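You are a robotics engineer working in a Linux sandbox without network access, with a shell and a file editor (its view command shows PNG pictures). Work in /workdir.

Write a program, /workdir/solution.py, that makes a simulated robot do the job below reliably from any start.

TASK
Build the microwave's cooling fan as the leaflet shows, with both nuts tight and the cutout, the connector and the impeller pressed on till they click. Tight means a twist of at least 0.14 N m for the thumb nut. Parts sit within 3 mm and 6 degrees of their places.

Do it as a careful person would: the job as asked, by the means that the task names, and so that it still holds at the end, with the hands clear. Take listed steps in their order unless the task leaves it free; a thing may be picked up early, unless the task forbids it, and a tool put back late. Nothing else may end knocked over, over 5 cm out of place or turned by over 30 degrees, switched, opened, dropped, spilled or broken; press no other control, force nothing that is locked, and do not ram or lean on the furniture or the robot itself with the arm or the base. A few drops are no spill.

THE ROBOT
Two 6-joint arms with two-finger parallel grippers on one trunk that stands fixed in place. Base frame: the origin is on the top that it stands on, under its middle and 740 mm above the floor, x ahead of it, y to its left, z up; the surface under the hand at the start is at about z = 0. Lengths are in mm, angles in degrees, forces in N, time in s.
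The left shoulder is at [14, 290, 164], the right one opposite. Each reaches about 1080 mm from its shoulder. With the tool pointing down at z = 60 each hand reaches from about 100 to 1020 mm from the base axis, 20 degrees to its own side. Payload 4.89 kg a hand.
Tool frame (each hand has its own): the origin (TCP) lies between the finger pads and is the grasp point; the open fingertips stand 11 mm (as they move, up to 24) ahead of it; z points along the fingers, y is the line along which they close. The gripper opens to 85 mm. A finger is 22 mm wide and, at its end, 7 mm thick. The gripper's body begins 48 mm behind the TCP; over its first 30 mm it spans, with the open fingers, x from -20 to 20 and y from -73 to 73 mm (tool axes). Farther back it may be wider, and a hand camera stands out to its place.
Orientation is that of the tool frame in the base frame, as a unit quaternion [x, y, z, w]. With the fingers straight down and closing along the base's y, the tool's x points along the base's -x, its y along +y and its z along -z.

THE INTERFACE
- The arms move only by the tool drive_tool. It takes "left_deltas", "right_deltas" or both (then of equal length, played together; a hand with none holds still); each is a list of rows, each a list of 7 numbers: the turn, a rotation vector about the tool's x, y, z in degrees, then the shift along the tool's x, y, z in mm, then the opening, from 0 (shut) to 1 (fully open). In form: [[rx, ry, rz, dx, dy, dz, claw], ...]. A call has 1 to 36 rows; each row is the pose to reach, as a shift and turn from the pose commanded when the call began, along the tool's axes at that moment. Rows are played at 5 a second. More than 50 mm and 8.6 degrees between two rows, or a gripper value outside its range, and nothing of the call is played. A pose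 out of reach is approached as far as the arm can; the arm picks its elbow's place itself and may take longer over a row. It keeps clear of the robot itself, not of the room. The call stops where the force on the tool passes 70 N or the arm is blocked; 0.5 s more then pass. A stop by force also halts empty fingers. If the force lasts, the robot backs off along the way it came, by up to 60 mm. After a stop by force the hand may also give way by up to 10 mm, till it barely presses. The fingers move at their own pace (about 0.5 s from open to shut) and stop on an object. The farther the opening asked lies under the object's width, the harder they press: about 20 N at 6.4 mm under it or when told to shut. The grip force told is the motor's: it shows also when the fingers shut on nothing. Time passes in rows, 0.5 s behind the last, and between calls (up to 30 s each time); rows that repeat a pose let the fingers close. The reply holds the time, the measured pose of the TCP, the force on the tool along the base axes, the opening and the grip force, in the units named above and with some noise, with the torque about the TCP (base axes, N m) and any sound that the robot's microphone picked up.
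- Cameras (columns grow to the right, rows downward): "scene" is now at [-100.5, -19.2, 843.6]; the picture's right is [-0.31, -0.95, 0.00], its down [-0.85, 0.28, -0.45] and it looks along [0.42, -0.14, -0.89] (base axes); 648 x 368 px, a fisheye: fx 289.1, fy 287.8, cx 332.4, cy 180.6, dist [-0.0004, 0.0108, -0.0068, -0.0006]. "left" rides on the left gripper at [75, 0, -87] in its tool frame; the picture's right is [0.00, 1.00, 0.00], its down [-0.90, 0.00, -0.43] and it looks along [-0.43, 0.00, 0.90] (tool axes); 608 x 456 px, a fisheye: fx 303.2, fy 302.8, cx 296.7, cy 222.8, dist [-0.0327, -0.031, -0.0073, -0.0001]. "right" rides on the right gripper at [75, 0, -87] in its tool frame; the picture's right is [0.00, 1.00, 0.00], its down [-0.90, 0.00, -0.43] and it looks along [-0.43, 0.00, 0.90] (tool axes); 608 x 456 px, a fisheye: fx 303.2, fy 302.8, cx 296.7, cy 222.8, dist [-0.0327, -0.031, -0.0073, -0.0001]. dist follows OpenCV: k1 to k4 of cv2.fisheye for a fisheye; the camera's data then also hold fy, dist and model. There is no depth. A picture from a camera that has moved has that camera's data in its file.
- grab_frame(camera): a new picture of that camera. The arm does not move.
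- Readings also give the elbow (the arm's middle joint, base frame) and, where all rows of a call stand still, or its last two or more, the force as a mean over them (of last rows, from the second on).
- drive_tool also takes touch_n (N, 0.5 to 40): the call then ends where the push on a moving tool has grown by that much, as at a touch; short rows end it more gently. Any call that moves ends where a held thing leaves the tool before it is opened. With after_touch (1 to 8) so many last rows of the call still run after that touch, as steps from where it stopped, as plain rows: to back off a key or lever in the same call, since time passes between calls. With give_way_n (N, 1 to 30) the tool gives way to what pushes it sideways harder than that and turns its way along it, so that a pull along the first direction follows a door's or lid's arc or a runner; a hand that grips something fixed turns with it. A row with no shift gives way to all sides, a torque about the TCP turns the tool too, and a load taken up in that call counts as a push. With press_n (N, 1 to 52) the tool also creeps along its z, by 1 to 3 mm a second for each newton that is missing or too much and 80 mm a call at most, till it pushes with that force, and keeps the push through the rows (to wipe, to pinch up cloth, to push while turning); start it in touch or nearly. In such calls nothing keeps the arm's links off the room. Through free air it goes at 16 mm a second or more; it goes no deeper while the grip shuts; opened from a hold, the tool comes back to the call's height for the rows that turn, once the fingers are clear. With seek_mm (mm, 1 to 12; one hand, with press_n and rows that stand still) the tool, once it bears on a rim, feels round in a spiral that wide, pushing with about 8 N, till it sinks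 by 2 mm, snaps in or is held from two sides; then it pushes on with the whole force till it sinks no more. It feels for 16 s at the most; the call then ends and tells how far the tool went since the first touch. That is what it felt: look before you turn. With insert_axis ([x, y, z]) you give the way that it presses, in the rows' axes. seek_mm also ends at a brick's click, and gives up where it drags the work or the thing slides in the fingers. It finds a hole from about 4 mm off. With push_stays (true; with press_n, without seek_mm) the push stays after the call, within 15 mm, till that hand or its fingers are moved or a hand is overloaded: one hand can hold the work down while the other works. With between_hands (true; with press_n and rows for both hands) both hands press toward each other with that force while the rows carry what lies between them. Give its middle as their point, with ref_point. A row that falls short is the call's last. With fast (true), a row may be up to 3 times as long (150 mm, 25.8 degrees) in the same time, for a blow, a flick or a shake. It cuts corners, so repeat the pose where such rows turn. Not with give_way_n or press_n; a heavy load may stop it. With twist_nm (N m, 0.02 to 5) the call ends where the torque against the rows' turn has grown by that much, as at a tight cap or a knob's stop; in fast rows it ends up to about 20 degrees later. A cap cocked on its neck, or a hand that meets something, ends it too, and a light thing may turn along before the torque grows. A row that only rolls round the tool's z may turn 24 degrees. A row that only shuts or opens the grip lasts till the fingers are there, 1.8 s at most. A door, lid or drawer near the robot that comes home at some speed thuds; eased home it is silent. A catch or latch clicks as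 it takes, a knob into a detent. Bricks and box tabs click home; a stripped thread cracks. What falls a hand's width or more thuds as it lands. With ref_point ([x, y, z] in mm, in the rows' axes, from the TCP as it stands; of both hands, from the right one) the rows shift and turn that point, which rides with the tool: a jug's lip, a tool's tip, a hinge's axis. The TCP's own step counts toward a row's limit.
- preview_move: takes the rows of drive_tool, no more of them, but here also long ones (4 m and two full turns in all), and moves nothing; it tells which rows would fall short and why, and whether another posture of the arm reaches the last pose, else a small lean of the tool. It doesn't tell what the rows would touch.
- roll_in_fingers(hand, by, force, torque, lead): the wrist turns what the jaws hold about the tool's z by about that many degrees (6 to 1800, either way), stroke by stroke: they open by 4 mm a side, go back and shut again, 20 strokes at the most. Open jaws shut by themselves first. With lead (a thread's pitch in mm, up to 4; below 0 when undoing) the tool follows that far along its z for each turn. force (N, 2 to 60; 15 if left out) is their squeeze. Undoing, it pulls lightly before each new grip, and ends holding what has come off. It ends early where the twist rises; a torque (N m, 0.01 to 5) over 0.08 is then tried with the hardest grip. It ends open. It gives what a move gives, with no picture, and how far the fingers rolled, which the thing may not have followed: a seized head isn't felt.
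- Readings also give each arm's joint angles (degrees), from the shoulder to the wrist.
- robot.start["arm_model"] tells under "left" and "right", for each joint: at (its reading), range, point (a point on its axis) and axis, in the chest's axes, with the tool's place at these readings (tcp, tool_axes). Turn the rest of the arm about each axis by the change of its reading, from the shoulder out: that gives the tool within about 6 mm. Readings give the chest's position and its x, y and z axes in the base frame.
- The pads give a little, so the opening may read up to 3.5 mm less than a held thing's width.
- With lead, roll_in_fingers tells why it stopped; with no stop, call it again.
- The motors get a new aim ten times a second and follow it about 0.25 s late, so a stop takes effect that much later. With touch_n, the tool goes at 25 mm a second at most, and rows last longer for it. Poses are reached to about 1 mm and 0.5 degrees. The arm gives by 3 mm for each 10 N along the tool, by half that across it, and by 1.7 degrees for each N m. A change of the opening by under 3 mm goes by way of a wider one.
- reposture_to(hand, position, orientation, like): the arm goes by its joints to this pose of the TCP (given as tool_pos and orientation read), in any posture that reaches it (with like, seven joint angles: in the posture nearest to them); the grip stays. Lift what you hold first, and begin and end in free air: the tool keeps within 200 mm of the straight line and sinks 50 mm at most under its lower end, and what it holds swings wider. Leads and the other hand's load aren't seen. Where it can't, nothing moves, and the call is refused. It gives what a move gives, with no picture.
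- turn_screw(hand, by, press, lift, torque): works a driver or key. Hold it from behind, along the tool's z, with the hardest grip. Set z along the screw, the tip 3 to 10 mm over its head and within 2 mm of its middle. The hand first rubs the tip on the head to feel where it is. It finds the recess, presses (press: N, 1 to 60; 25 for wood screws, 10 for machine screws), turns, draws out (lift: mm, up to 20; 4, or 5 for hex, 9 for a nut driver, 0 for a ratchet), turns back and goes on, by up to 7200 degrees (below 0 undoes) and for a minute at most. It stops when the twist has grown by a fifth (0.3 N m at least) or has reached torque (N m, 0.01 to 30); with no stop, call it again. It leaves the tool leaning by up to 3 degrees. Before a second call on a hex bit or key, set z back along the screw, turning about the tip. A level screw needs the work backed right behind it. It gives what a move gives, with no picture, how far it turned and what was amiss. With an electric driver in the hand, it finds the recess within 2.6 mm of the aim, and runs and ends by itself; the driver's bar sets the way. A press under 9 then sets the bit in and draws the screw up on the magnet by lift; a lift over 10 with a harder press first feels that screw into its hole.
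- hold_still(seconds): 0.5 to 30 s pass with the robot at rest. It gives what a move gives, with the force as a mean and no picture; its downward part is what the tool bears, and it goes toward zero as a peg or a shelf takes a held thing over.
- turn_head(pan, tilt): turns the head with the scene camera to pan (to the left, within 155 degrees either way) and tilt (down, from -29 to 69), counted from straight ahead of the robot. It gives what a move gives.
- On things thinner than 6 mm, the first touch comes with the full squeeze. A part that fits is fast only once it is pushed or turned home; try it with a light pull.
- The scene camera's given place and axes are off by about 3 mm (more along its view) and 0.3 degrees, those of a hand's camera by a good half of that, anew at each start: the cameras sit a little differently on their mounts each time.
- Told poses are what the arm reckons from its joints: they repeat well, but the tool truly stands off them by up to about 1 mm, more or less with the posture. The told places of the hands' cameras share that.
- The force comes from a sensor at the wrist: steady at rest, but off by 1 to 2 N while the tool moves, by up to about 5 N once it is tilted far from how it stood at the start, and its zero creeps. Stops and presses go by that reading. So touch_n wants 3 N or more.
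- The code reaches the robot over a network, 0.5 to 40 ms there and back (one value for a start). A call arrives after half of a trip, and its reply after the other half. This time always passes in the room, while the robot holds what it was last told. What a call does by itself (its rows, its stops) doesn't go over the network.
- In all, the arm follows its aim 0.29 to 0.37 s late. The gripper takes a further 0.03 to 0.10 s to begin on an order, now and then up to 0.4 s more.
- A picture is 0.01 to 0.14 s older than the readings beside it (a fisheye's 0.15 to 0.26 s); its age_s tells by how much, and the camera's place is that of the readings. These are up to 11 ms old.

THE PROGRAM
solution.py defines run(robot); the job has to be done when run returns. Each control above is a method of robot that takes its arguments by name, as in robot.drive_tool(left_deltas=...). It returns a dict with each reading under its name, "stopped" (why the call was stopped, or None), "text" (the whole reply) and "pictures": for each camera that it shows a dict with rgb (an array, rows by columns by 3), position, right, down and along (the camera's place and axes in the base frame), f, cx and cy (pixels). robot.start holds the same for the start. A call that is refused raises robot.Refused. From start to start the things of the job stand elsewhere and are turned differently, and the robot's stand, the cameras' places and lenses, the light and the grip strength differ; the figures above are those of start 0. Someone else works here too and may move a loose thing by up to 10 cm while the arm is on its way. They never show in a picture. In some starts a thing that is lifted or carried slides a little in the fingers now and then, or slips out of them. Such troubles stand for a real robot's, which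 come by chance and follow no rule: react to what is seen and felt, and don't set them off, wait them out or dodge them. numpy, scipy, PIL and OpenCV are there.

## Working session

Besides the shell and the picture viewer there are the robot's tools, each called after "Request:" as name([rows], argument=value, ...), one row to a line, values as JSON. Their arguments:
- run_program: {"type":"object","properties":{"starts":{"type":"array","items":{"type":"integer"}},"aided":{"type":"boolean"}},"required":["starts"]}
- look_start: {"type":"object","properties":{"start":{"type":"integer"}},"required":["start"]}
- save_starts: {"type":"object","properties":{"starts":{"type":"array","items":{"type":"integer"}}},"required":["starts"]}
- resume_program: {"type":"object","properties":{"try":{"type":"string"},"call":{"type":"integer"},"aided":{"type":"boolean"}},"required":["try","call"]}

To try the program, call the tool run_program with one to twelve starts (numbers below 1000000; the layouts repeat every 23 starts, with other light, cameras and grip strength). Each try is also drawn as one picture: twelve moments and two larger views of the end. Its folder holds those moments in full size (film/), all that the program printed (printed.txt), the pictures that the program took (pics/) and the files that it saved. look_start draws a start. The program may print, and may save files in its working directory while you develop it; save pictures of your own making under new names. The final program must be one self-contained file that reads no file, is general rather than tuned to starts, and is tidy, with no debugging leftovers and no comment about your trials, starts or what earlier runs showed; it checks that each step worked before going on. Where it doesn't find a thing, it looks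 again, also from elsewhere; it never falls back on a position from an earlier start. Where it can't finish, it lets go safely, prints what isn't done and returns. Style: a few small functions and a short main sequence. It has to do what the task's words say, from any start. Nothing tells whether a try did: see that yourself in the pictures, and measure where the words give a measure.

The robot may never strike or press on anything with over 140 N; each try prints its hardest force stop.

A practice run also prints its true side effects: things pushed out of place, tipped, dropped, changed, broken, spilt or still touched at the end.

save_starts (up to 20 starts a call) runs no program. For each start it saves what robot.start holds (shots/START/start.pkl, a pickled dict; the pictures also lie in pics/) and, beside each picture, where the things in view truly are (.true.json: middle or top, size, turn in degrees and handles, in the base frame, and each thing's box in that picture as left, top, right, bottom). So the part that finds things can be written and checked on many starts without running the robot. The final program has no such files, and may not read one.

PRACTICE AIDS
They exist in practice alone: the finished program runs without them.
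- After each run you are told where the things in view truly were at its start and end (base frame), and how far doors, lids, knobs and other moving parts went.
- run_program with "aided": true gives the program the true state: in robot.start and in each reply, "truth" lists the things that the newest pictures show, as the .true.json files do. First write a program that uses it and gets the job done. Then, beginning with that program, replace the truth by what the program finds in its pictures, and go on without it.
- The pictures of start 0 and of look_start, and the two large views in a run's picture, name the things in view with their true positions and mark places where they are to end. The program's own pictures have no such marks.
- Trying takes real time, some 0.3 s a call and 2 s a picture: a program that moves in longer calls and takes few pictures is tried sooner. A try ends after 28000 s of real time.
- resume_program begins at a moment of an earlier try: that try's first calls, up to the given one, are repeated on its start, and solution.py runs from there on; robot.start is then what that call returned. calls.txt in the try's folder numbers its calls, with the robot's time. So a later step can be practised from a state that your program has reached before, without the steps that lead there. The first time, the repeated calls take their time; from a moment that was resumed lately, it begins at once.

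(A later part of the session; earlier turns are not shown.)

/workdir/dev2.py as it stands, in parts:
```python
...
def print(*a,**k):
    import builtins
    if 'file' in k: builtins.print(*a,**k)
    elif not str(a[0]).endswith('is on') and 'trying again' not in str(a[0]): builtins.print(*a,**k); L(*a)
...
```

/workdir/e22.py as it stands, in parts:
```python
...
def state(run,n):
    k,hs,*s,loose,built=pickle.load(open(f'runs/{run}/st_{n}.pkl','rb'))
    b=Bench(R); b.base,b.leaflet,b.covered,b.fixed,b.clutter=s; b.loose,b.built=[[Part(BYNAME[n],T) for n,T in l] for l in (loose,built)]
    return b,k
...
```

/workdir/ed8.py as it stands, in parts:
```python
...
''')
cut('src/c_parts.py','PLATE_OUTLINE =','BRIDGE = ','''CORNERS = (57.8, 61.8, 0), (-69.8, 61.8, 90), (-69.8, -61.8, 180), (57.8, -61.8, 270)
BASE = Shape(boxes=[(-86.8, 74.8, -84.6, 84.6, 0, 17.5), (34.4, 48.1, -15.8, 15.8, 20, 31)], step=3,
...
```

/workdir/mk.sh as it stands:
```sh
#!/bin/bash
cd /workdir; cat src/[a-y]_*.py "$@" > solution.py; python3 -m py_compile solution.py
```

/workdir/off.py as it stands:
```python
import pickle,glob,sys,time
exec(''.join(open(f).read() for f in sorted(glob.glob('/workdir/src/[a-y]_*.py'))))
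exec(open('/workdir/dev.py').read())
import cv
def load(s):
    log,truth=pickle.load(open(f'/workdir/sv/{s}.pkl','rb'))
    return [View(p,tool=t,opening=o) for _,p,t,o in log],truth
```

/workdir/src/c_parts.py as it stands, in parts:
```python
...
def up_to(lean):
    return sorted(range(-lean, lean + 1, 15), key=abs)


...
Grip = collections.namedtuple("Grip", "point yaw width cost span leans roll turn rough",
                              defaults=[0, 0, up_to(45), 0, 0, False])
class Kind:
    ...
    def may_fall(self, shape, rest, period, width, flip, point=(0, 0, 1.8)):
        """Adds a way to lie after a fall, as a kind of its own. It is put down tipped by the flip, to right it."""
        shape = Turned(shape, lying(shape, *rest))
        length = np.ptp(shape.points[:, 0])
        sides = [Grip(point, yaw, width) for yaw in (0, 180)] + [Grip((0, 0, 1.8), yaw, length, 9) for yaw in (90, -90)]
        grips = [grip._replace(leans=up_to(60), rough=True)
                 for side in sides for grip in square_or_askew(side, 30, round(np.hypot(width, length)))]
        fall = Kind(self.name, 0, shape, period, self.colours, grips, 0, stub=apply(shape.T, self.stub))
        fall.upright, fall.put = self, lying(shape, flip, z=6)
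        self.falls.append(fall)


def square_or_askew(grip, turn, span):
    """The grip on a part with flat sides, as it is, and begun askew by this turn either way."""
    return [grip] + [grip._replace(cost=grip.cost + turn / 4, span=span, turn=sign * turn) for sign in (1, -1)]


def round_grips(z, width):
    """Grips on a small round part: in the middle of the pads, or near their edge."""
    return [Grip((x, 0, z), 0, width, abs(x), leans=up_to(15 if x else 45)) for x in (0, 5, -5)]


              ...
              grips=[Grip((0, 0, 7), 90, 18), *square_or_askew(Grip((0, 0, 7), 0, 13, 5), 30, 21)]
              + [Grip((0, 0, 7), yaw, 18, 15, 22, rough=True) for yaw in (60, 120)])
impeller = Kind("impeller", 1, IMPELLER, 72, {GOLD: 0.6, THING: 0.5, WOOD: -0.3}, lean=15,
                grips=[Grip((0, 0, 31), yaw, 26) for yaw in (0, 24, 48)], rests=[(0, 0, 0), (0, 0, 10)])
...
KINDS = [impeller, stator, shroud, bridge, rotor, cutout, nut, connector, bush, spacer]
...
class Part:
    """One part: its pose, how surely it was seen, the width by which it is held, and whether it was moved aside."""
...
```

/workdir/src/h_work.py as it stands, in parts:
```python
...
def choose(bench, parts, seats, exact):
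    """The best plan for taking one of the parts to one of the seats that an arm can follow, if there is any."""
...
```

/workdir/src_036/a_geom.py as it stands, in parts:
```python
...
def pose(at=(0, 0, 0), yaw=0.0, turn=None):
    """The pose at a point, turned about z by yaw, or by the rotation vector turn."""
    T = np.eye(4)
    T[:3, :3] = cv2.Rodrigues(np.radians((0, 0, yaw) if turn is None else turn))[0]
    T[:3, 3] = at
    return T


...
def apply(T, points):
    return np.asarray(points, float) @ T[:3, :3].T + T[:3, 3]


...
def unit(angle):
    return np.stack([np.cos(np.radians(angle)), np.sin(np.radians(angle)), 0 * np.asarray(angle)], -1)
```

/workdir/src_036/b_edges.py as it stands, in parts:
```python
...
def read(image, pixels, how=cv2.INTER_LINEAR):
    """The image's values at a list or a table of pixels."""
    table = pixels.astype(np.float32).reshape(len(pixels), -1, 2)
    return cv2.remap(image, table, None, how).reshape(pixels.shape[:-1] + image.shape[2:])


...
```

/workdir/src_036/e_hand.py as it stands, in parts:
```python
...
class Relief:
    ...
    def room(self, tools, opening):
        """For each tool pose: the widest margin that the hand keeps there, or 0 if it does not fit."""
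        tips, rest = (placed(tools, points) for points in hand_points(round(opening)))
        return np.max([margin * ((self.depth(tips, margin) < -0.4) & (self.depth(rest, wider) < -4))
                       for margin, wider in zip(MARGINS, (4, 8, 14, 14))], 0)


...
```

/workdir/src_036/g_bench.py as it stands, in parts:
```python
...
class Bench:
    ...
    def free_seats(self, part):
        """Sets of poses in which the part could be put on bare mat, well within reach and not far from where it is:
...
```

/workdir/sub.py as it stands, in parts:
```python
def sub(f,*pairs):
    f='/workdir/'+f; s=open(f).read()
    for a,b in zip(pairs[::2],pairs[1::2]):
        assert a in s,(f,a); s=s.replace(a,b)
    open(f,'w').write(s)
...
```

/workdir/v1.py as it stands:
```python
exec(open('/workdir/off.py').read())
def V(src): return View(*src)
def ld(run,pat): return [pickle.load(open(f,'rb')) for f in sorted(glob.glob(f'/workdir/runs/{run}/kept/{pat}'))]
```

```bash
cd /workdir && cp -r src src_038 && cat > e41.py <<'E'
exec(open('/workdir/e22.py').read().split("if __name__")[0])
cv2.setNumThreads(1)
b,k=state('036_start134',190); b.clutter=[]; b.covered=np.zeros((1,3))
sel=sys.argv[1:]
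def ways():
    for kind in KINDS:
        if kind.name.split()[-1] not in sel: continue
        yield kind.name,kind,kind.rests[0],kind.period
        for i,f in enumerate(kind.falls): yield f'{kind.name}#{i}',f,f.rests[0],f.period
print(len(b.built))
for name,kind,rest,period in ways():
    o=f'{name:20s}'; t0=time.time()
    for gap in (0.5,3,7):
        s=''
        for side in (0,1,2):
          for yaw in range(0,period or 1,45 if period<=180 else 90):
            R=pose(yaw=yaw)@rest; c=apply(R,kind.shape.cloud)
            at=[(-87-gap-c[:,0].max(),30,0),(-40,85+gap-c[:,1].min(),0),(75+gap-c[:,0].min(),10,0)][side]
            T=b.base@pose(at)@R; p=Part(kind,T); b.loose=[p]
            ok=any(choose(b,[p],seats,False) for seats in b.free_seats(p))
            s+='+' if ok else 'X'
          s+='|'
        o+=f' {gap}:{s}'
    print(o,'%.0fs'%(time.time()-t0),flush=True)
E
./mk.sh; cat e22.py | head -30; timeout 500 python3 e41.py spacer nut bush cutout | head -30
```

```text
exec(open('/workdir/v1.py').read())
st=pickle.load(open('shots/0/start.pkl','rb'))
class R: start=st
def state(run,n):
    k,hs,*s,loose,built=pickle.load(open(f'runs/{run}/st_{n}.pkl','rb'))
    b=Bench(R); b.base,b.leaflet,b.covered,b.fixed,b.clutter=s; b.loose,b.built=[[Part(BYNAME[n],T) for n,T in l] for l in (loose,built)]
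    return b,k
Bench.use=lambda s,h:h; feasible=lambda p,r:True
if __name__=='__main__':
    b,k=state('030_start20',448); step=STEPS[k]; part=b.parts(step.kind)[0]; print(part.T[:3,3],yaw_of(part.T),b.base[:3,3])
    seats=[b.base@pose(step.seat)]
    for cl in (True,False):
        room=b.relief(part,cl,seats[0])
        for h in b.hands:
            for p in sorted(plans(h,part,seats,room,True),key=lambda p:p.cost)[:6]: print(cl,h.name,'%.1f'%p.cost,p.opening,ps(p.pick),'|',ps(p.seat@p.hold))
5
thermal cutout       0.5:+XXX|XX+X|XXXX| 3:++++|++++|XX+X| 7:++++|++++|++++| 12s
thermal cutout#0     0.5:XX+X|X+XX|XXXX| 3:++++|X+X+|+XXX| 7:++++|++++|++++| 32s
thermal cutout#1     0.5:X+++|X+XX|+XXX| 3:++++|++++|+X+X| 7:++++|++++|++++| 28s
thermal cutout#2     0.5:+XXX|XX+X|XXXX| 3:++++|X+++|+XXX| 7:++++|++++|++++| 43s
thumb nut            0.5:+|+|+| 3:+|+|+| 7:+|+|+| 7s
thumb nut#0          0.5:X+++|+++X|+XXX| 3:X+++|+++X|++X+| 7:++++|++++|++X+| 30s
thumb nut#1          0.5:++++|++++|XXXX| 3:++++|++++|++++| 7:++++|++++|++++| 24s
thumb nut#2          0.5:+|+|X| 3:+|+|+| 7:+|+|+| 88s
bronze bush          0.5:+|+|+| 3:+|+|+| 7:+|+|+| 9s
bronze bush#0        0.5:XXXX|XXXX|XXXX| 3:XX+X|+XXX|XXXX| 7:++++|++++|+X+X| 49s
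nylon spacer         0.5:+|+|X| 3:+|+|+| 7:+|+|+| 5s
nylon spacer#0       0.5:XXXX|XXXX|XXXX| 3:XXXX|XXXX|XXXX| 7:++++|++++|+X+X| 48s
```

```bash
cd /workdir && python3 - <<'E'
from sub import *
sub('src/c_parts.py',
'''        grips = [grip._replace(leans=up_to(60), rough=True)
                 for side in sides for grip in square_or_askew(side, 30, round(np.hypot(width, length)))]
''','''        sides = [side._replace(leans=up_to(60), rough=True) for side in sides]
        grips = [grip for side in sides
                 for grip in square_or_askew(side, 30, round(np.hypot(width, length))) + off_middle(side, 8, 12)]
''',
'''def round_grips(z, width):
    """Grips on a small round part: in the middle of the pads, or near their edge."""
    return [Grip((x, 0, z), 0, width, abs(x), leans=up_to(15 if x else 45)) for x in (0, 5, -5)]
''','''def off_middle(grip, by, cost):
    """The grip with the part near either edge of the pads, for want of room."""
    return [grip._replace(point=grip.point + x * unit(grip.yaw), cost=grip.cost + cost, leans=up_to(15))
            for x in (by, -by)]


def round_grips(z, width):
    """Grips on a small round part: in the middle of the pads, or near their edge."""
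    grip = Grip((0, 0, z), 0, width)
    return [grip, *off_middle(grip, 5, 5)]
''',
'''              + [Grip((0, 0, 7), yaw, 18, 15, 22, rough=True) for yaw in (60, 120)])''',
'''              + [Grip((0, 0, 7), yaw, 18, 15, 22, rough=True) for yaw in (60, 120)]
              + off_middle(Grip((0, 0, 7), 90, 18, rough=True), 8, 12))''')
E
./mk.sh; timeout 570 python3 e41.py spacer bush cutout | head -30
```

```text
5
thermal cutout       0.5:+X+X|+X+X|XX+X| 3:++++|++++|XX+X| 7:++++|++++|++++| 13s
thermal cutout#0     0.5:++++|++++|++++| 3:++++|++++|++++| 7:++++|++++|++++| 37s
thermal cutout#1     0.5:++++|++++|++++| 3:++++|++++|++++| 7:++++|++++|++++| 34s
thermal cutout#2     0.5:+X+X|+X+X|+X+X| 3:++++|++++|+X+X| 7:++++|++++|++++| 50s
bronze bush          0.5:+|+|+| 3:+|+|+| 7:+|+|+| 9s
bronze bush#0        0.5:+X+X|+X+X|+X+X| 3:+X+X|+X+X|+X+X| 7:++++|++++|+X+X| 56s
nylon spacer         0.5:+|+|X| 3:+|+|+| 7:+|+|+| 5s
nylon spacer#0       0.5:+X+X|+X+X|+X+X| 3:+X+X|+X+X|+X+X| 7:++++|++++|+X+X| 53s
```

```bash
cd /workdir && python3 - <<'E'
from sub import *
sub('src/c_parts.py',
'''        sides = [side._replace(leans=up_to(60), rough=True) for side in sides]
        grips = [grip for side in sides
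                 for grip in square_or_askew(side, 30, round(np.hypot(width, length))) + off_middle(side, 8, 12)]
''','''        grips = [grip._replace(leans=up_to(60), rough=True)
                 for side in sides for grip in square_or_askew(side, 30, round(np.hypot(width, length)))]
        grips += [edge for grip in grips for edge in off_middle(grip, 7.5, 12)]
''')
E
./mk.sh; timeout 570 python3 e41.py spacer | head -30
```

```text
5
nylon spacer         0.5:+|+|X| 3:+|+|+| 7:+|+|+| 6s
nylon spacer#0       0.5:++++|++++|+X+X| 3:++++|++++|++++| 7:++++|++++|++++| 65s
```

```bash
cd /workdir && ./mk.sh && awk 'length>120{print FILENAME": "FNR}' solution.py | head; python3 -m pyflakes solution.py 2>&1 | head; python3 - <<'E'
import re,ast,collections
s=open('/workdir/solution.py').read()
t=ast.parse(s)
names=set()
for n in ast.walk(t):
    if isinstance(n,(ast.FunctionDef,ast.ClassDef)): names.add(n.name)
    if isinstance(n,ast.Name) and isinstance(n.ctx,ast.Store): names.add(n.id)
    if isinstance(n,ast.Attribute) and isinstance(n.ctx,ast.Store): names.add(n.attr)
for n in sorted(names):
    if len(re.findall(r'\b'+n+r'\b',s))<2: print('once',n)
print(len(s.splitlines()))
E
grep -n "open(\|pickle\|truth" solution.py | head; cp solution.py sol_039.py
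```

```text
python3.13: No module named pyflakes
1625
```

Request:
run_program(starts=[161,163,165,167,169,171,173,175,177,181], aided=false)

```text
start 161: the program ran to its end; ended at 966 s after 535 calls; force stops 0; side effects: none; picture: runs/039_start161/film.png
truly, at the start (base frame, mm): stator middle [335.0, 60.0, 26.0], turned -101.0 degrees; rotor middle [374.0, 297.0, 38.0], turned 46.0 degrees; bearing bridge middle [135.0, -17.0, 4.0], turned 115.0 degrees; bronze bush middle [250.0, 320.0, 6.0], turned -70.0 degrees; bearing bridge middle [170.0, 198.0, 4.0], turned 7.0 degrees; bronze bush middle [188.0, 252.0, 6.0], turned -122.0 degrees; nylon spacer middle [423.0, -122.0, 6.0], turned 108.0 degrees; nylon spacer middle [454.0, -164.0, 6.0], turned -110.0 degrees; nylon spacer middle [287.0, 343.0, 6.0], turned 120.0 degrees; nylon spacer middle [401.0, -3.0, 6.0], turned 42.0 degrees; fan shroud middle [281.0, -512.0, 52.0], turned 162.0 degrees; thumb nut middle [193.0, -261.0, 8.0], turned 102.0 degrees; thumb nut middle [303.0, -208.0, 8.0], turned -16.0 degrees; thermal cutout middle [408.0, -317.0, 9.0], turned -118.0 degrees; motor connector middle [408.0, -42.0, 9.0], turned -140.0 degrees; impeller middle [301.0, -343.0, 30.0], turned -107.0 degrees
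truly, at the end (base frame, mm): stator middle [313.0, -70.0, 50.0], turned -90.0 degrees; rotor middle [295.0, -70.0, 60.0], turned 28.0 degrees; bearing bridge middle [295.0, -70.0, 72.0], turned 89.0 degrees; bronze bush middle [295.0, -70.0, 77.0], turned -123.0 degrees; fan shroud middle [288.0, -70.0, 72.0], turned -90.0 degrees; thumb nut middle [295.0, -100.0, 83.0], turned -2.0 degrees; motor connector middle [336.0, -81.0, 73.0], turned -90.0 degrees; impeller middle [295.0, -72.0, 106.0], turned -72.0 degrees
the lower bridge is on
the lower bush is on
the lower left spacer is on
the lower right spacer is on
the stator is on
the rotor is on
the upper left spacer is on
the upper right spacer is on
the upper bridge is on
the upper bush is on
the left thumb nut is on
the right thumb nut is on
the connector is on
the cutout is on
the impeller is on
the shroud is on

start 163: the program ran to its end; ended at 2900 s after 1222 calls; force stops 0; side effects: none; picture: runs/039_start163/film.png
truly, at the start (base frame, mm): stator middle [295.0, 414.0, 17.0], turned -34.0 degrees; rotor middle [356.0, 330.0, 38.0], turned 106.0 degrees; bearing bridge middle [115.0, 38.0, 4.0], turned 69.0 degrees; bronze bush middle [497.0, 459.0, 6.0], turned -67.0 degrees; bearing bridge middle [88.0, 302.0, 4.0], turned 165.0 degrees; bronze bush middle [269.0, 257.0, 6.0], turned -141.0 degrees; nylon spacer middle [465.0, 138.0, 6.0], turned 112.0 degrees; nylon spacer middle [156.0, -42.0, 6.0], turned 55.0 degrees; nylon spacer middle [235.0, 293.0, 6.0], turned 148.0 degrees; nylon spacer middle [297.0, 309.0, 6.0], turned -131.0 degrees; fan shroud middle [245.0, -224.0, 51.0], turned -114.0 degrees; thumb nut middle [254.0, -103.0, 8.0], turned -89.0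 degrees; thumb nut middle [114.0, 145.0, 8.0], turned -114.0 degrees; thermal cutout middle [410.0, -174.0, 9.0], turned 120.0 degrees; motor connector middle [373.0, -124.0, 9.0], turned 106.0 degrees; impeller middle [423.0, 70.0, 20.0], turned 31.0 degrees
truly, at the end (base frame, mm): stator middle [312.0, 80.0, 50.0], turned -90.0 degrees; bearing bridge middle [295.0, 80.0, 72.0], turned -90.0 degrees; fan shroud middle [693.0, -343.0, 52.0], turned -125.0 degrees; thermal cutout middle [336.0, 92.0, 73.0], turned 89.0 degrees; motor connector middle [336.0, 69.0, 73.0], turned -90.0 degrees; impeller middle [297.0, 80.0, 106.0], turned 0.0 degrees
a bearing bridge has slipped from the fingers; trying again
the lower bridge is on
the lower bush is on
the lower left spacer is on
the lower right spacer is on
the stator is on
the rotor is on
the upper left spacer is on
the upper right spacer is on
the upper bridge is on
the upper bush is on
the left thumb nut is on
the right thumb nut is on
the connector is on
the cutout is on
the impeller is on
a fan shroud has slipped from the fingers; trying again
Stopped: no fan shroud could be taken. Not done: the shroud.

start 165: the program ran to its end; ended at 1108 s after 661 calls; force stops 0; side effects: none; picture: runs/039_start165/film.png
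truly, at the start (base frame, mm): stator middle [269.0, 111.0, 17.0], turned -20.0 degrees; rotor middle [172.0, 172.0, 38.0], turned -67.0 degrees; bearing bridge middle [271.0, 182.0, 4.0], turned 9.0 degrees; bronze bush middle [158.0, -119.0, 6.0], turned 55.0 degrees; bearing bridge middle [165.0, 351.0, 4.0], turned -177.0 degrees; nylon spacer middle [175.0, -23.0, 6.0], turned 133.0 degrees; nylon spacer middle [334.0, 252.0, 6.0], turned -171.0 degrees; fan shroud middle [445.0, -591.0, 52.0], turned 147.0 degrees; thumb nut middle [59.0, -171.0, 8.0], turned -122.0 degrees; thumb nut middle [197.0, -286.0, 8.0], turned 148.0 degrees; thermal cutout middle [243.0, -254.0, 9.0], turned 30.0 degrees; motor connector middle [373.0, -323.0, 9.0], turned 45.0 degrees; impeller middle [409.0, -72.0, 21.0], turned 133.0 degrees; motor rest middle [388.0, 115.0, 13.0], turned -90.0 degrees; leaflet middle [635.0, -228.0, 133.0], turned -96.0 degrees; motor lead middle [393.0, -255.0, 5.0]
truly, at the end (base frame, mm): stator middle [312.0, -119.0, 50.0], turned -90.0 degrees; rotor middle [295.0, -120.0, 60.0], turned -81.0 degrees; bearing bridge middle [295.0, -120.0, 72.0], turned -90.0 degrees; bronze bush middle [295.0, -120.0, 77.0], turned 149.0 degrees; fan shroud middle [298.0, -114.0, 72.0], turned 150.0 degrees; thumb nut middle [295.0, -90.0, 83.0], turned 106.0 degrees; thumb nut middle [295.0, -150.0, 83.0], turned 56.0 degrees; thermal cutout middle [336.0, -108.0, 73.0], turned -90.0 degrees; motor connector middle [336.0, -131.0, 73.0], turned -90.0 degrees; impeller middle [293.0, -119.0, 106.0], turned 144.0 degrees
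the lower bridge is on
the lower bush is on
a nylon spacer is not where it was; trying again
the lower left spacer is on
the lower right spacer is on
the stator is on
the rotor is on
the upper left spacer is on
the upper right spacer is on
the upper bridge is on
the upper bush is on
the left thumb nut is on
the right thumb nut is on
the connector is on
the cutout is on
a impeller is not where it was; trying again
the impeller is on
the shroud is on

start 167: the program ran to its end; ended at 999 s after 530 calls; force stops 0; side effects: none; picture: runs/039_start167/film.png
truly, at the start (base frame, mm): stator middle [466.0, 298.0, 24.0], turned -174.0 degrees; rotor middle [166.0, 269.0, 38.0], turned 163.0 degrees; bearing bridge middle [467.0, 154.0, 4.0], turned -139.0 degrees; bronze bush middle [269.0, 410.0, 6.0], turned -134.0 degrees; bearing bridge middle [190.0, 195.0, 4.0], turned 45.0 degrees; bronze bush middle [401.0, 155.0, 6.0], turned 128.0 degrees; nylon spacer middle [238.0, 267.0, 6.0], turned 27.0 degrees; nylon spacer middle [356.0, 454.0, 6.0], turned 91.0 degrees; nylon spacer middle [307.0, 424.0, 6.0], turned 108.0 degrees; nylon spacer middle [324.0, 522.0, 6.0], turned 17.0 degrees; fan shroud middle [421.0, -326.0, 52.0], turned 169.0 degrees; thumb nut middle [130.0, 93.0, 8.0], turned 52.0 degrees; thumb nut middle [217.0, -69.0, 8.0], turned -131.0 degrees; thermal cutout middle [322.0, -68.0, 9.0], turned 95.0 degrees; motor connector middle [373.0, -123.0, 9.0], turned 27.0 degrees; impeller middle [96.0, -215.0, 20.0], turned -53.0 degrees
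truly, at the end (base frame, mm): stator middle [312.0, 80.0, 50.0], turned -90.0 degrees; rotor middle [294.0, 80.0, 60.0], turned 126.0 degrees; bearing bridge middle [295.0, 80.0, 24.0], turned -90.0 degrees; bronze bush middle [294.0, 80.0, 77.0], turned -120.0 degrees; bearing bridge middle [295.0, 80.0, 72.0], turned 90.0 degrees; nylon spacer middle [295.0, 110.0, 62.0], turned 138.0 degrees; fan shroud middle [298.0, 86.0, 72.0], turned 150.0 degrees; thumb nut middle [295.0, 110.0, 83.0], turned 8.0 degrees; thumb nut middle [295.0, 50.0, 83.0], turned 177.0 degrees; thermal cutout middle [336.0, 91.0, 73.0], turned 90.0 degrees; motor connector middle [336.0, 68.0, 73.0], turned -90.0 degrees; impeller middle [295.0, 78.0, 106.0], turned -72.0 degrees
the lower bridge is on
the lower bush is on
the lower left spacer is on
the lower right spacer is on
a stator has slipped from the fingers; trying again
the stator is on
the rotor is on
the upper left spacer is on
the upper right spacer is on
the upper bridge is on
the upper bush is on
the left thumb nut is on
the right thumb nut is on
the connector is on
the cutout is on
the impeller is on
the shroud is on

start 169: the program ran to its end; ended at 974 s after 553 calls; force stops 0; side effects: none; picture: runs/039_start169/film.png
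truly, at the start (base frame, mm): stator middle [169.0, 151.0, 17.0], turned -4.0 degrees; rotor middle [333.0, 260.0, 48.0], turned -120.0 degrees; bearing bridge middle [166.0, 64.0, 4.0], turned -2.0 degrees; bronze bush middle [266.0, 368.0, 6.0], turned 21.0 degrees; bearing bridge middle [104.0, 198.0, 4.0], turned 103.0 degrees; bronze bush middle [161.0, 19.0, 6.0], turned 117.0 degrees; nylon spacer middle [177.0, -59.0, 6.0], turned -142.0 degrees; nylon spacer middle [244.0, 213.0, 6.0], turned -12.0 degrees; nylon spacer middle [274.0, 199.0, 6.0], turned 174.0 degrees; nylon spacer middle [504.0, 80.0, 6.0], turned 156.0 degrees; fan shroud middle [230.0, -515.0, 52.0], turned 43.0 degrees; thumb nut middle [136.0, -134.0, 8.0], turned 67.0 degrees; thermal cutout middle [410.0, -406.0, 9.0], turned -27.0 degrees; motor connector middle [351.0, -248.0, 9.0], turned -131.0 degrees; impeller middle [421.0, -26.0, 20.0], turned 95.0 degrees; leaflet middle [640.0, -51.0, 133.0], turned -89.0 degrees
truly, at the end (base frame, mm): stator middle [312.0, -70.0, 50.0], turned -90.0 degrees; rotor middle [295.0, -70.0, 60.0], turned -121.0 degrees; bronze bush middle [295.0, -70.0, 77.0], turned 80.0 degrees; bearing bridge middle [295.0, -70.0, 72.0], turned 90.0 degrees; fan shroud middle [298.0, -65.0, 72.0], turned 150.0 degrees; thumb nut middle [295.0, -100.0, 83.0], turned -95.0 degrees; thumb nut middle [295.0, -40.0, 83.0], turned 19.0 degrees; thermal cutout middle [335.0, -58.0, 73.0], turned 90.0 degrees; motor connector middle [336.0, -81.0, 73.0], turned -91.0 degrees; impeller middle [295.0, -68.0, 106.0], turned 72.0 degrees
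the lower bridge is on
the lower bush is on
the lower left spacer is on
the lower right spacer is on
the stator is on
the rotor is on
the upper left spacer is on
the upper right spacer is on
a bearing bridge is not where it was; trying again
the upper bridge is on
the upper bush is on
the left thumb nut is on
the right thumb nut is on
the connector is on
the cutout is on
the impeller is on
the shroud is on

start 171: the program ran to its end; ended at 900 s after 521 calls; force stops 0; side effects: none; picture: runs/039_start171/film.png
truly, at the start (base frame, mm): stator middle [347.0, 118.0, 28.0], turned 136.0 degrees; rotor middle [233.0, 354.0, 15.0], turned 58.0 degrees; bearing bridge middle [146.0, 15.0, 4.0], turned -69.0 degrees; bronze bush middle [244.0, 100.0, 6.0], turned -71.0 degrees; bearing bridge middle [476.0, 81.0, 4.0], turned -169.0 degrees; bronze bush middle [212.0, 147.0, 6.0], turned 137.0 degrees; nylon spacer middle [402.0, 13.0, 6.0], turned -61.0 degrees; nylon spacer middle [148.0, 87.0, 6.0], turned 130.0 degrees; nylon spacer middle [499.0, 169.0, 6.0], turned 148.0 degrees; nylon spacer middle [440.0, 379.0, 6.0], turned 79.0 degrees; fan shroud middle [280.0, -482.0, 52.0], turned 54.0 degrees; thumb nut middle [155.0, -225.0, 8.0], turned -114.0 degrees; thumb nut middle [250.0, -186.0, 8.0], turned 72.0 degrees; thermal cutout middle [437.0, -63.0, 9.0], turned -18.0 degrees; motor connector middle [446.0, -11.0, 9.0], turned -78.0 degrees; impeller middle [441.0, -260.0, 20.0], turned -110.0 degrees
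truly, at the end (base frame, mm): stator middle [313.0, -21.0, 50.0], turned -90.0 degrees; rotor middle [295.0, -20.0, 60.0], turned -54.0 degrees; bronze bush middle [295.0, -20.0, 77.0], turned -58.0 degrees; bearing bridge middle [295.0, -20.0, 72.0], turned 90.0 degrees; nylon spacer middle [294.0, 10.0, 62.0], turned 149.0 degrees; fan shroud middle [298.0, -15.0, 72.0], turned 150.0 degrees; thumb nut middle [295.0, -50.0, 83.0], turned 172.0 degrees; thumb nut middle [295.0, 10.0, 83.0], turned 42.0 degrees; motor connector middle [336.0, -32.0, 73.0], turned -90.0 degrees; impeller middle [296.0, -22.0, 106.0], turned -72.0 degrees
a bearing bridge is not where it was; trying again
the lower bridge is on
the lower bush is on
the lower left spacer is on
the lower right spacer is on
the stator is on
the rotor is on
the upper left spacer is on
the upper right spacer is on
the upper bridge is on
the upper bush is on
the left thumb nut is on
the right thumb nut is on
the connector is on
the cutout is on
the impeller is on
the shroud is on

start 173: the program ran to its end; ended at 921 s after 538 calls; force stops 0; side effects: none; picture: runs/039_start173/film.png
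truly, at the start (base frame, mm): stator middle [333.0, 222.0, 17.0], turned -40.0 degrees; rotor middle [288.0, 84.0, 38.0], turned -143.0 degrees; bearing bridge middle [77.0, -166.0, 4.0], turned -148.0 degrees; bronze bush middle [182.0, 156.0, 6.0], turned 95.0 degrees; bearing bridge middle [138.0, 45.0, 4.0], turned -170.0 degrees; bronze bush middle [237.0, -101.0, 6.0], turned -39.0 degrees; nylon spacer middle [412.0, -244.0, 6.0], turned 70.0 degrees; nylon spacer middle [191.0, -332.0, 6.0], turned 59.0 degrees; nylon spacer middle [432.0, -159.0, 6.0], turned 162.0 degrees; fan shroud middle [130.0, -670.0, 52.0], turned 80.0 degrees; thumb nut middle [155.0, -226.0, 8.0], turned 18.0 degrees; thumb nut middle [409.0, -286.0, 8.0], turned -47.0 degrees; thermal cutout middle [192.0, -427.0, 9.0], turned -69.0 degrees; motor connector middle [373.0, -424.0, 9.0], turned -34.0 degrees; impeller middle [372.0, -516.0, 20.0], turned -145.0 degrees; leaflet middle [585.0, -112.0, 133.0], turned -94.0 degrees
truly, at the end (base frame, mm): stator middle [312.0, -220.0, 50.0], turned -90.0 degrees; bronze bush middle [295.0, -220.0, 77.0], turned 71.0 degrees; bearing bridge middle [295.0, -221.0, 24.0], turned -90.0 degrees; fan shroud middle [298.0, -215.0, 72.0], turned 150.0 degrees; thumb nut middle [295.0, -250.0, 83.0], turned -71.0 degrees; thermal cutout middle [336.0, -209.0, 73.0], turned -90.0 degrees; impeller middle [293.0, -221.0, 106.0], turned -144.0 degrees
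the lower bridge is on
the lower bush is on
the lower left spacer is on
the lower right spacer is on
the stator is on
the rotor is on
the upper left spacer is on
the upper right spacer is on
the upper bridge is on
the upper bush is on
the left thumb nut is on
the right thumb nut is on
the connector is on
the cutout is on
the impeller is on
the shroud is on

start 175: the program ran to its end; ended at 939 s after 528 calls; force stops 0; side effects: none; picture: runs/039_start175/film.png
truly, at the start (base frame, mm): stator middle [506.0, 421.0, 17.0], turned 179.0 degrees; rotor middle [234.0, 443.0, 38.0], turned 110.0 degrees; bearing bridge middle [92.0, 83.0, 4.0], turned 11.0 degrees; bronze bush middle [301.0, 569.0, 6.0], turned -152.0 degrees; bearing bridge middle [105.0, 253.0, 4.0], turned 152.0 degrees; bronze bush middle [251.0, 537.0, 6.0], turned -173.0 degrees; nylon spacer middle [455.0, 33.0, 6.0], turned 168.0 degrees; nylon spacer middle [317.0, 213.0, 6.0], turned 142.0 degrees; nylon spacer middle [283.0, 489.0, 6.0], turned 176.0 degrees; fan shroud middle [243.0, -426.0, 52.0], turned -111.0 degrees; thumb nut middle [404.0, 172.0, 8.0], turned -157.0 degrees; thumb nut middle [251.0, -159.0, 8.0], turned -133.0 degrees; thermal cutout middle [411.0, -189.0, 9.0], turned -113.0 degrees; motor connector middle [454.0, 132.0, 9.0], turned -106.0 degrees; impeller middle [172.0, -44.0, 20.0], turned -46.0 degrees; leaflet middle [599.0, -43.0, 133.0], turned -85.0 degrees
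truly, at the end (base frame, mm): stator middle [312.0, 80.0, 50.0], turned -90.0 degrees; bearing bridge middle [295.0, 80.0, 72.0], turned -90.0 degrees; fan shroud middle [298.0, 86.0, 72.0], turned 150.0 degrees; thumb nut middle [295.0, 110.0, 83.0], turned 131.0 degrees; thermal cutout middle [336.0, 91.0, 73.0], turned -90.0 degrees; impeller middle [297.0, 80.0, 106.0], turned 0.0 degrees
the lower bridge is on
the lower bush is on
a nylon spacer is not where it was; trying again
the lower left spacer is on
the lower right spacer is on
the stator is on
the rotor is on
the upper left spacer is on
the upper right spacer is on
the upper bridge is on
the upper bush is on
the left thumb nut is on
the right thumb nut is on
the connector is on
the cutout is on
the impeller is on
the shroud is on

start 177: the program ran to its end; ended at 922 s after 543 calls; force stops 0; side effects: none; picture: runs/039_start177/film.png
truly, at the start (base frame, mm): stator middle [325.0, 1.0, 29.0], turned 2.0 degrees; rotor middle [153.0, 247.0, 38.0], turned 29.0 degrees; bearing bridge middle [228.0, 46.0, 4.0], turned 72.0 degrees; bronze bush middle [415.0, -13.0, 6.0], turned 81.0 degrees; bearing bridge middle [89.0, 43.0, 4.0], turned 94.0 degrees; bronze bush middle [165.0, 215.0, 6.0], turned -46.0 degrees; nylon spacer middle [178.0, -70.0, 6.0], turned 176.0 degrees; nylon spacer middle [432.0, -174.0, 6.0], turned -133.0 degrees; nylon spacer middle [151.0, -140.0, 6.0], turned 32.0 degrees; nylon spacer middle [244.0, 258.0, 6.0], turned 33.0 degrees; fan shroud middle [204.0, -591.0, 52.0], turned 70.0 degrees; thumb nut middle [119.0, -87.0, 8.0], turned 130.0 degrees; thumb nut middle [133.0, -295.0, 8.0], turned 160.0 degrees; thermal cutout middle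 [172.0, -397.0, 9.0], turned 5.0 degrees; motor connector middle [178.0, -267.0, 9.0], turned -29.0 degrees; impeller middle [404.0, -389.0, 20.0], turned -19.0 degrees
truly, at the end (base frame, mm): stator middle [312.0, -120.0, 50.0], turned -90.0 degrees; rotor middle [295.0, -119.0, 60.0], turned 4.0 degrees; bearing bridge middle [295.0, -120.0, 72.0], turned 90.0 degrees; bronze bush middle [295.0, -120.0, 77.0], turned -31.0 degrees; nylon spacer middle [295.0, -150.0, 62.0], turned 26.0 degrees; fan shroud middle [298.0, -125.0, 72.0], turned 30.0 degrees; thumb nut middle [295.0, -90.0, 83.0], turned 83.0 degrees; thumb nut middle [295.0, -150.0, 83.0], turned 7.0 degrees; thermal cutout middle [336.0, -109.0, 73.0], turned -90.0 degrees; motor connector middle [336.0, -132.0, 73.0], turned -90.0 degrees; impeller middle [297.0, -119.0, 106.0], turned 0.0 degrees
the lower bridge is on
the lower bush is on
the lower left spacer is on
the lower right spacer is on
the stator is on
the rotor is on
the upper left spacer is on
the upper right spacer is on
the upper bridge is on
the upper bush is on
the left thumb nut is on
the right thumb nut is on
the connector is on
the cutout is on
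the impeller is on
the shroud is on

start 181: the program ran to its end; ended at 1041 s after 575 calls; force stops 0; side effects: none; picture: runs/039_start181/film.png
truly, at the start (base frame, mm): stator middle [416.0, -142.0, 22.0], turned 99.0 degrees; rotor middle [209.0, 163.0, 38.0], turned 110.0 degrees; bearing bridge middle [299.0, 40.0, 4.0], turned 95.0 degrees; bronze bush middle [473.0, 105.0, 6.0], turned -85.0 degrees; bearing bridge middle [237.0, 282.0, 4.0], turned 120.0 degrees; nylon spacer middle [480.0, -86.0, 6.0], turned -115.0 degrees; nylon spacer middle [383.0, -170.0, 6.0], turned -18.0 degrees; fan shroud middle [322.0, -556.0, 52.0], turned 92.0 degrees; thumb nut middle [214.0, 43.0, 8.0], turned 137.0 degrees; thumb nut middle [157.0, -276.0, 8.0], turned -135.0 degrees; thermal cutout middle [176.0, -434.0, 9.0], turned -64.0 degrees; motor connector middle [256.0, -366.0, 9.0], turned -155.0 degrees; impeller middle [190.0, -130.0, 21.0], turned -22.0 degrees; leaflet middle [645.0, 3.0, 133.0], turned -92.0 degrees; motor rest middle [388.0, 115.0, 13.0], turned -90.0 degrees; peg stand middle [325.0, -395.0, 11.0], turned -90.0 degrees
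truly, at the end (base frame, mm): stator middle [313.0, -120.0, 50.0], turned -90.0 degrees; rotor middle [295.0, -120.0, 60.0], turned 108.0 degrees; bronze bush middle [295.0, -120.0, 77.0], turned -90.0 degrees; bearing bridge middle [295.0, -120.0, 72.0], turned 90.0 degrees; nylon spacer middle [294.0, -90.0, 62.0], turned -108.0 degrees; fan shroud middle [299.0, -115.0, 72.0], turned 150.0 degrees; thumb nut middle [295.0, -90.0, 83.0], turned 85.0 degrees; thumb nut middle [295.0, -150.0, 83.0], turned 150.0 degrees; thermal cutout middle [336.0, -108.0, 73.0], turned -90.0 degrees; motor connector middle [336.0, -131.0, 73.0], turned -91.0 degrees; impeller middle [296.0, -120.0, 106.0], turned 0.0 degrees
the lower bridge is on
the lower bush is on
the lower left spacer is on
the lower right spacer is on
the stator is on
the rotor is on
the upper left spacer is on
the upper right spacer is on
the upper bridge is on
the upper bush is on
the left thumb nut is on
the right thumb nut is on
the connector is on
the cutout is on
the impeller is on
the shroud is on
```

```bash
cd /workdir; ls -la --time-style=full-iso runs/039_start*/film.png runs/039_start*/printed.txt | awk '{print $7,$9}' | head -20; ls runs/039_start163 runs/039_start163/film | head -30; ls runs/039_start163/pics | wc -l; sed -n '520,600p' runs/039_start163/calls.txt | cut -c1-150 | head -90
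```

```text
00:00:00.000000000 runs/039_start161/film.png
13:23:56.661215422 runs/039_start161/printed.txt
00:00:00.000000000 runs/039_start163/film.png
14:25:13.321391190 runs/039_start163/printed.txt
00:00:00.000000000 runs/039_start165/film.png
13:27:29.241225585 runs/039_start165/printed.txt
00:00:00.000000000 runs/039_start167/film.png
13:26:53.257223865 runs/039_start167/printed.txt
00:00:00.000000000 runs/039_start169/film.png
13:24:42.213217600 runs/039_start169/printed.txt
00:00:00.000000000 runs/039_start171/film.png
13:23:42.217214732 runs/039_start171/printed.txt
00:00:00.000000000 runs/039_start173/film.png
13:21:18.065207840 runs/039_start173/printed.txt
00:00:00.000000000 runs/039_start175/film.png
13:22:27.653211167 runs/039_start175/printed.txt
00:00:00.000000000 runs/039_start177/film.png
13:24:44.441217706 runs/039_start177/printed.txt
00:00:00.000000000 runs/039_start181/film.png
13:28:26.609228327 runs/039_start181/printed.txt
runs/039_start163:
calls.txt
film
film.png
pics
printed.txt
solution.py

runs/039_start163/film:
00_0s.png
01_54s.png
02_116s.png
03_243s.png
04_372s.png
05_578s.png
06_942s.png
07_1188s.png
08_1490s.png
09_1854s.png
10_2330s.png
11_2900s.png
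608
520 951.5 s drive_tool
521 953.5 s drive_tool
522 954.6 s drive_tool
523 955.6 s hold_still
524 955.6 s grab_frame
525 958.0 s drive_tool
526 958.8 s drive_tool
527 960.6 s drive_tool
528 961.9 s drive_tool
529 963.1 s drive_tool
530 968.2 s drive_tool
531 968.3 s preview_move
532 968.3 s preview_move
533 969.2 s preview_move
534 970.0 s drive_tool
535 976.3 s drive_tool
536 977.3 s hold_still
537 977.3 s grab_frame
538 980.1 s drive_tool
539 981.1 s hold_still
540 981.1 s grab_frame
541 983.1 s drive_tool
542 985.3 s drive_tool
543 986.5 s drive_tool
544 987.6 s drive_tool
545 987.6 s preview_move
546 992.0 s drive_tool
547 993.5 s drive_tool
548 994.3 s drive_tool
549 998.5 s drive_tool
550 999.5 s hold_still
551 999.5 s grab_frame
552 1002.4 s drive_tool
553 1003.4 s hold_still
554 1003.4 s grab_frame
555 1006.2 s drive_tool
556 1007.3 s hold_still
557 1007.3 s grab_frame
558 1040.3 s drive_tool
559 1041.1 s drive_tool
560 1044.8 s drive_tool
561 1045.8 s hold_still
562 1045.8 s grab_frame
563 1049.4 s drive_tool
564 1050.4 s hold_still
565 1050.4 s grab_frame
566 1053.3 s drive_tool
567 1054.3 s hold_still
568 1054.3 s grab_frame
569 1057.0 s drive_tool
570 1058.0 s hold_still
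571 1058.0 s grab_frame
572 1060.2 s drive_tool
573 1061.2 s hold_still
574 1061.2 s grab_frame
575 1065.3 s drive_tool
576 1066.3 s hold_still
577 1066.3 s grab_frame
578 1070.2 s drive_tool
579 1073.4 s drive_tool
580 1074.4 s hold_still
581 1074.4 s grab_frame
582 1078.1 s drive_tool
583 1079.1 s hold_still
584 1079.1 s grab_frame
585 1081.9 s drive_tool
586 1083.0 s hold_still
587 1083.0 s grab_frame
588 1085.6 s drive_tool
589 1086.6 s hold_still
590 1086.6 s grab_frame
591 1088.9 s drive_tool
592 1089.9 s hold_still
593 1089.9 s grab_frame
594 1093.9 s drive_tool
595 1094.9 s hold_still
596 1095.0 s grab_frame
597 1128.8 s drive_tool
598 1133.9 s drive_tool
599 1134.9 s hold_still
600 1134.9 s grab_frame
```

View /workdir/runs/039_start163/film.png

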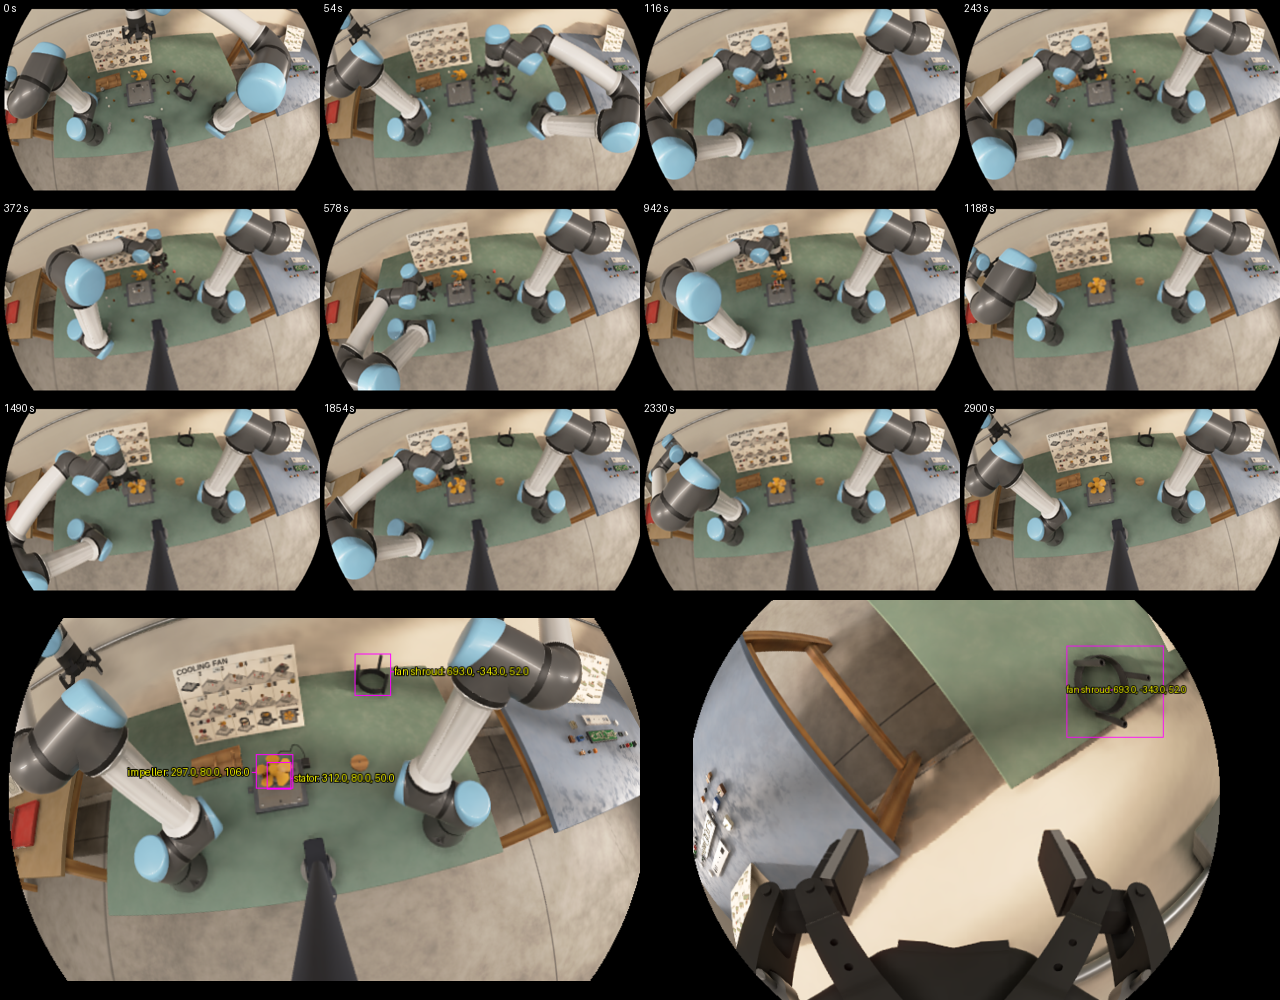

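```bash
cd /workdir && ls runs/039_start163/pics | sed -n '150,200p' | tr '\n' ' ' | head -c 1500; echo; cat pic.py | head -30
```

```text
1150_left.png 1153_left.json 1153_left.png 1157_right.json 1157_right.png 1160_right.json 1160_right.png 1163_right.json 1163_right.png 1166_right.json 1166_right.png 1169_right.json 1169_right.png 116_left.json 116_left.png 1172_right.json 1172_right.png 1176_left.json 1176_left.png 1179_left.json 1179_left.png 1182_left.json 1182_left.png 1185_left.json 1185_left.png 1190_left.json 1190_left.png 1193_left.json 1193_left.png 1196_left.json 1196_left.png 1199_left.json 1199_left.png 1202_left.json 1202_left.png 1205_left.json 1205_left.png 1209_right.json 1209_right.png 120_left.json 120_left.png 1212_right.json 1212_right.png 1215_right.json 1215_right.png 1218_right.json 1218_right.png 1221_right.json 1221_right.png 1224_right.json 1224_right.png 
import sys,glob,os,cv2,numpy as np
# pic.py run from to [cols] [scale]: the pictures grabbed between these calls
R='runs/'+sys.argv[1]; a,b=int(sys.argv[2]),int(sys.argv[3]); n=int(sys.argv[4]) if len(sys.argv)>4 else 3; k=float(sys.argv[5]) if len(sys.argv)>5 else .66
calls=[int(l.split()[0]) for l in open(R+'/calls.txt') if 'grab_frame' in l]
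pics=sorted([f for f in glob.glob(R+'/pics/*.png') if not os.path.basename(f).startswith('000')],key=lambda f:int(os.path.basename(f).split('_')[0]))
ims=[]
for c,f in zip(calls[-len(pics):],pics):
    if a<=c<=b: im=cv2.resize(cv2.imread(f)[::-1,::-1],None,fx=k,fy=k,interpolation=cv2.INTER_AREA); cv2.putText(im,str(c),(3,14),0,.5,(0,255,255)); ims.append(im)
while len(ims)%n and len(ims)>n: ims.append(0*ims[0])
cv2.imwrite('v/w.png',np.vstack([np.hstack(ims[i:i+n]) for i in range(0,len(ims),n)]))
```

```bash
cd /workdir && python3 pic.py 039_start163 536 570 3 .7 && sed -n '541,551p' runs/039_start163/calls.txt | head -12
```

```text
541 983.1 s drive_tool
542 985.3 s drive_tool
543 986.5 s drive_tool
544 987.6 s drive_tool
545 987.6 s preview_move
546 992.0 s drive_tool
547 993.5 s drive_tool
548 994.3 s drive_tool
549 998.5 s drive_tool
550 999.5 s hold_still
551 999.5 s grab_frame
```

View /workdir/v/w.png

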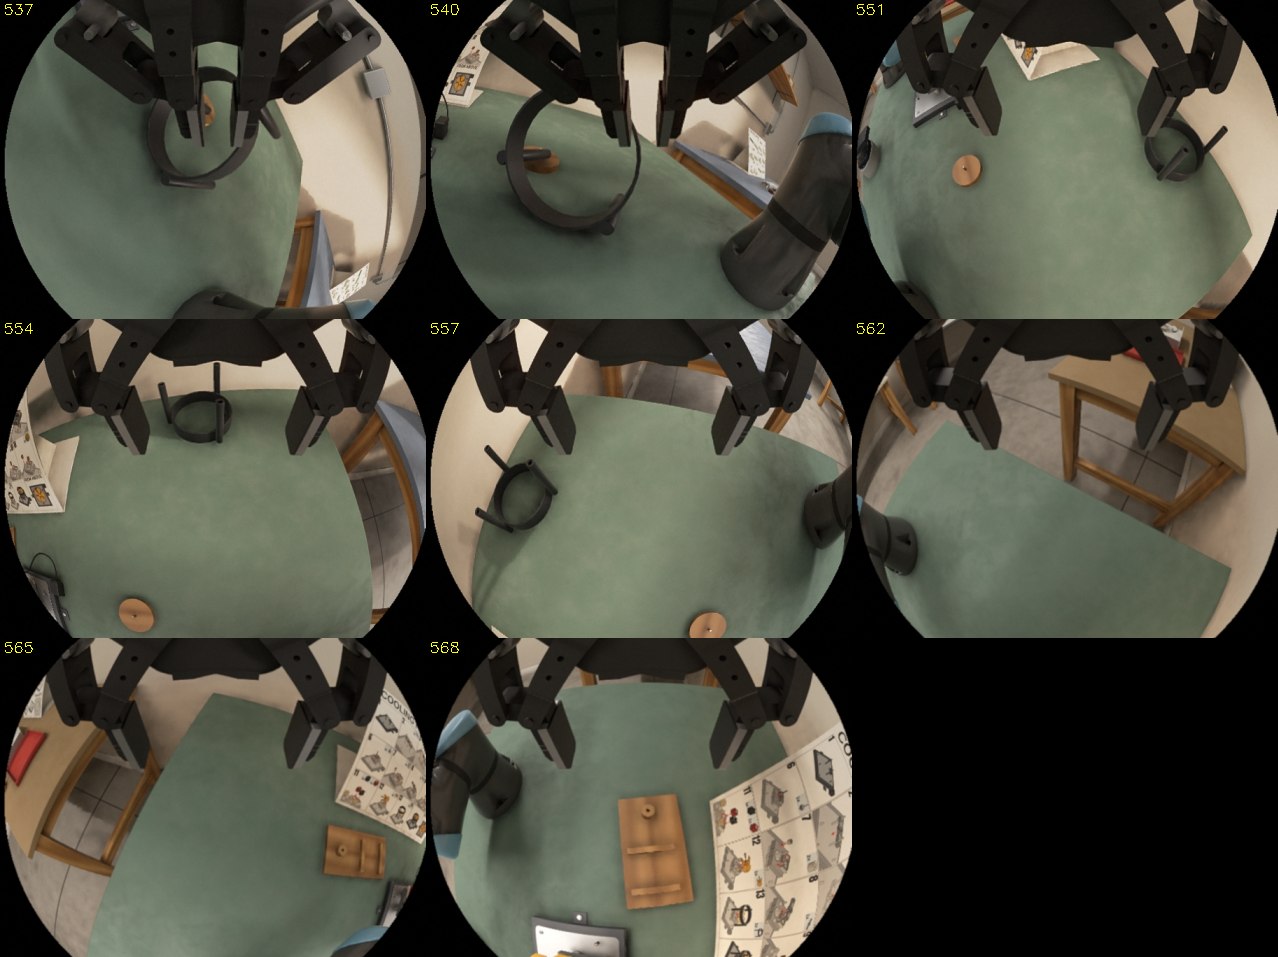

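```bash
cd /workdir && cat v1.py | head -20; cat runs/039_start163/pics/$(ls runs/039_start163/pics | grep json | sort -n | sed -n 5p) | head -c 900; echo; ls runs/039_start163/pics | grep png | sort -n | head -30 | tr '\n' ' '; ls -d runs/03[5-9]* | sed 's/.*start//' | awk '{printf "%d ", $1%23}'; echo; ls -d runs/03[5-9]* | tr '\n' ' '
```

```text
exec(open('/workdir/off.py').read())
def V(src): return View(*src)
def ld(run,pat): return [pickle.load(open(f,'rb')) for f in sorted(glob.glob(f'/workdir/runs/{run}/kept/{pat}'))]
{"position": [342.3, 517.1, 365.9], "right": [-0.9848, -0.1738, -0.0064], "down": [-0.1594, 0.8876, 0.4321], "along": [-0.0694, 0.4265, -0.9018], "f": 303.2, "cx": 296.7, "cy": 222.8, "fy": 302.8, "dist": [-0.0327, -0.031, -0.0073, -0.0001], "model": "fisheye", "age_s": 0.193}
000_left.png 000_right.png 000_scene.png 006_left.png 009_left.png 013_left.png 016_left.png 020_left.png 024_left.png 029_right.png 032_right.png 036_right.png 039_right.png 043_right.png 047_right.png 052_right.png 056_right.png 060_right.png 063_right.png 069_left.png 073_left.png 076_left.png 080_left.png 086_left.png 090_left.png 099_left.png 109_left.png 113_left.png 116_left.png 120_left.png 13 15 16 17 18 21 22 20 1 4 0 3 5 10 11 15 16 17 19 22 19 1 2 4 8 20 21 3 5 11 19 0 2 4 6 8 10 12 14 16 20 
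runs/035_start105 runs/035_start107 runs/035_start108 runs/035_start109 runs/035_start110 runs/035_start113 runs/035_start114 runs/035_start66 runs/035_start93 runs/035_start96 runs/036_start115 runs/036_start118 runs/036_start120 runs/036_start125 runs/036_start126 runs/036_start130 runs/036_start131 runs/036_start132 runs/036_start134 runs/036_start137 runs/037_start134 runs/038_start116 runs/038_start117 runs/038_start119 runs/038_start123 runs/038_start135 runs/038_start136 runs/038_start141 runs/038_start143 runs/038_start149 runs/038_start157 runs/039_start161 runs/039_start163 runs/039_start165 runs/039_start167 runs/039_start169 runs/039_start171 runs/039_start173 runs/039_start175 runs/039_start177 runs/039_start181 
```

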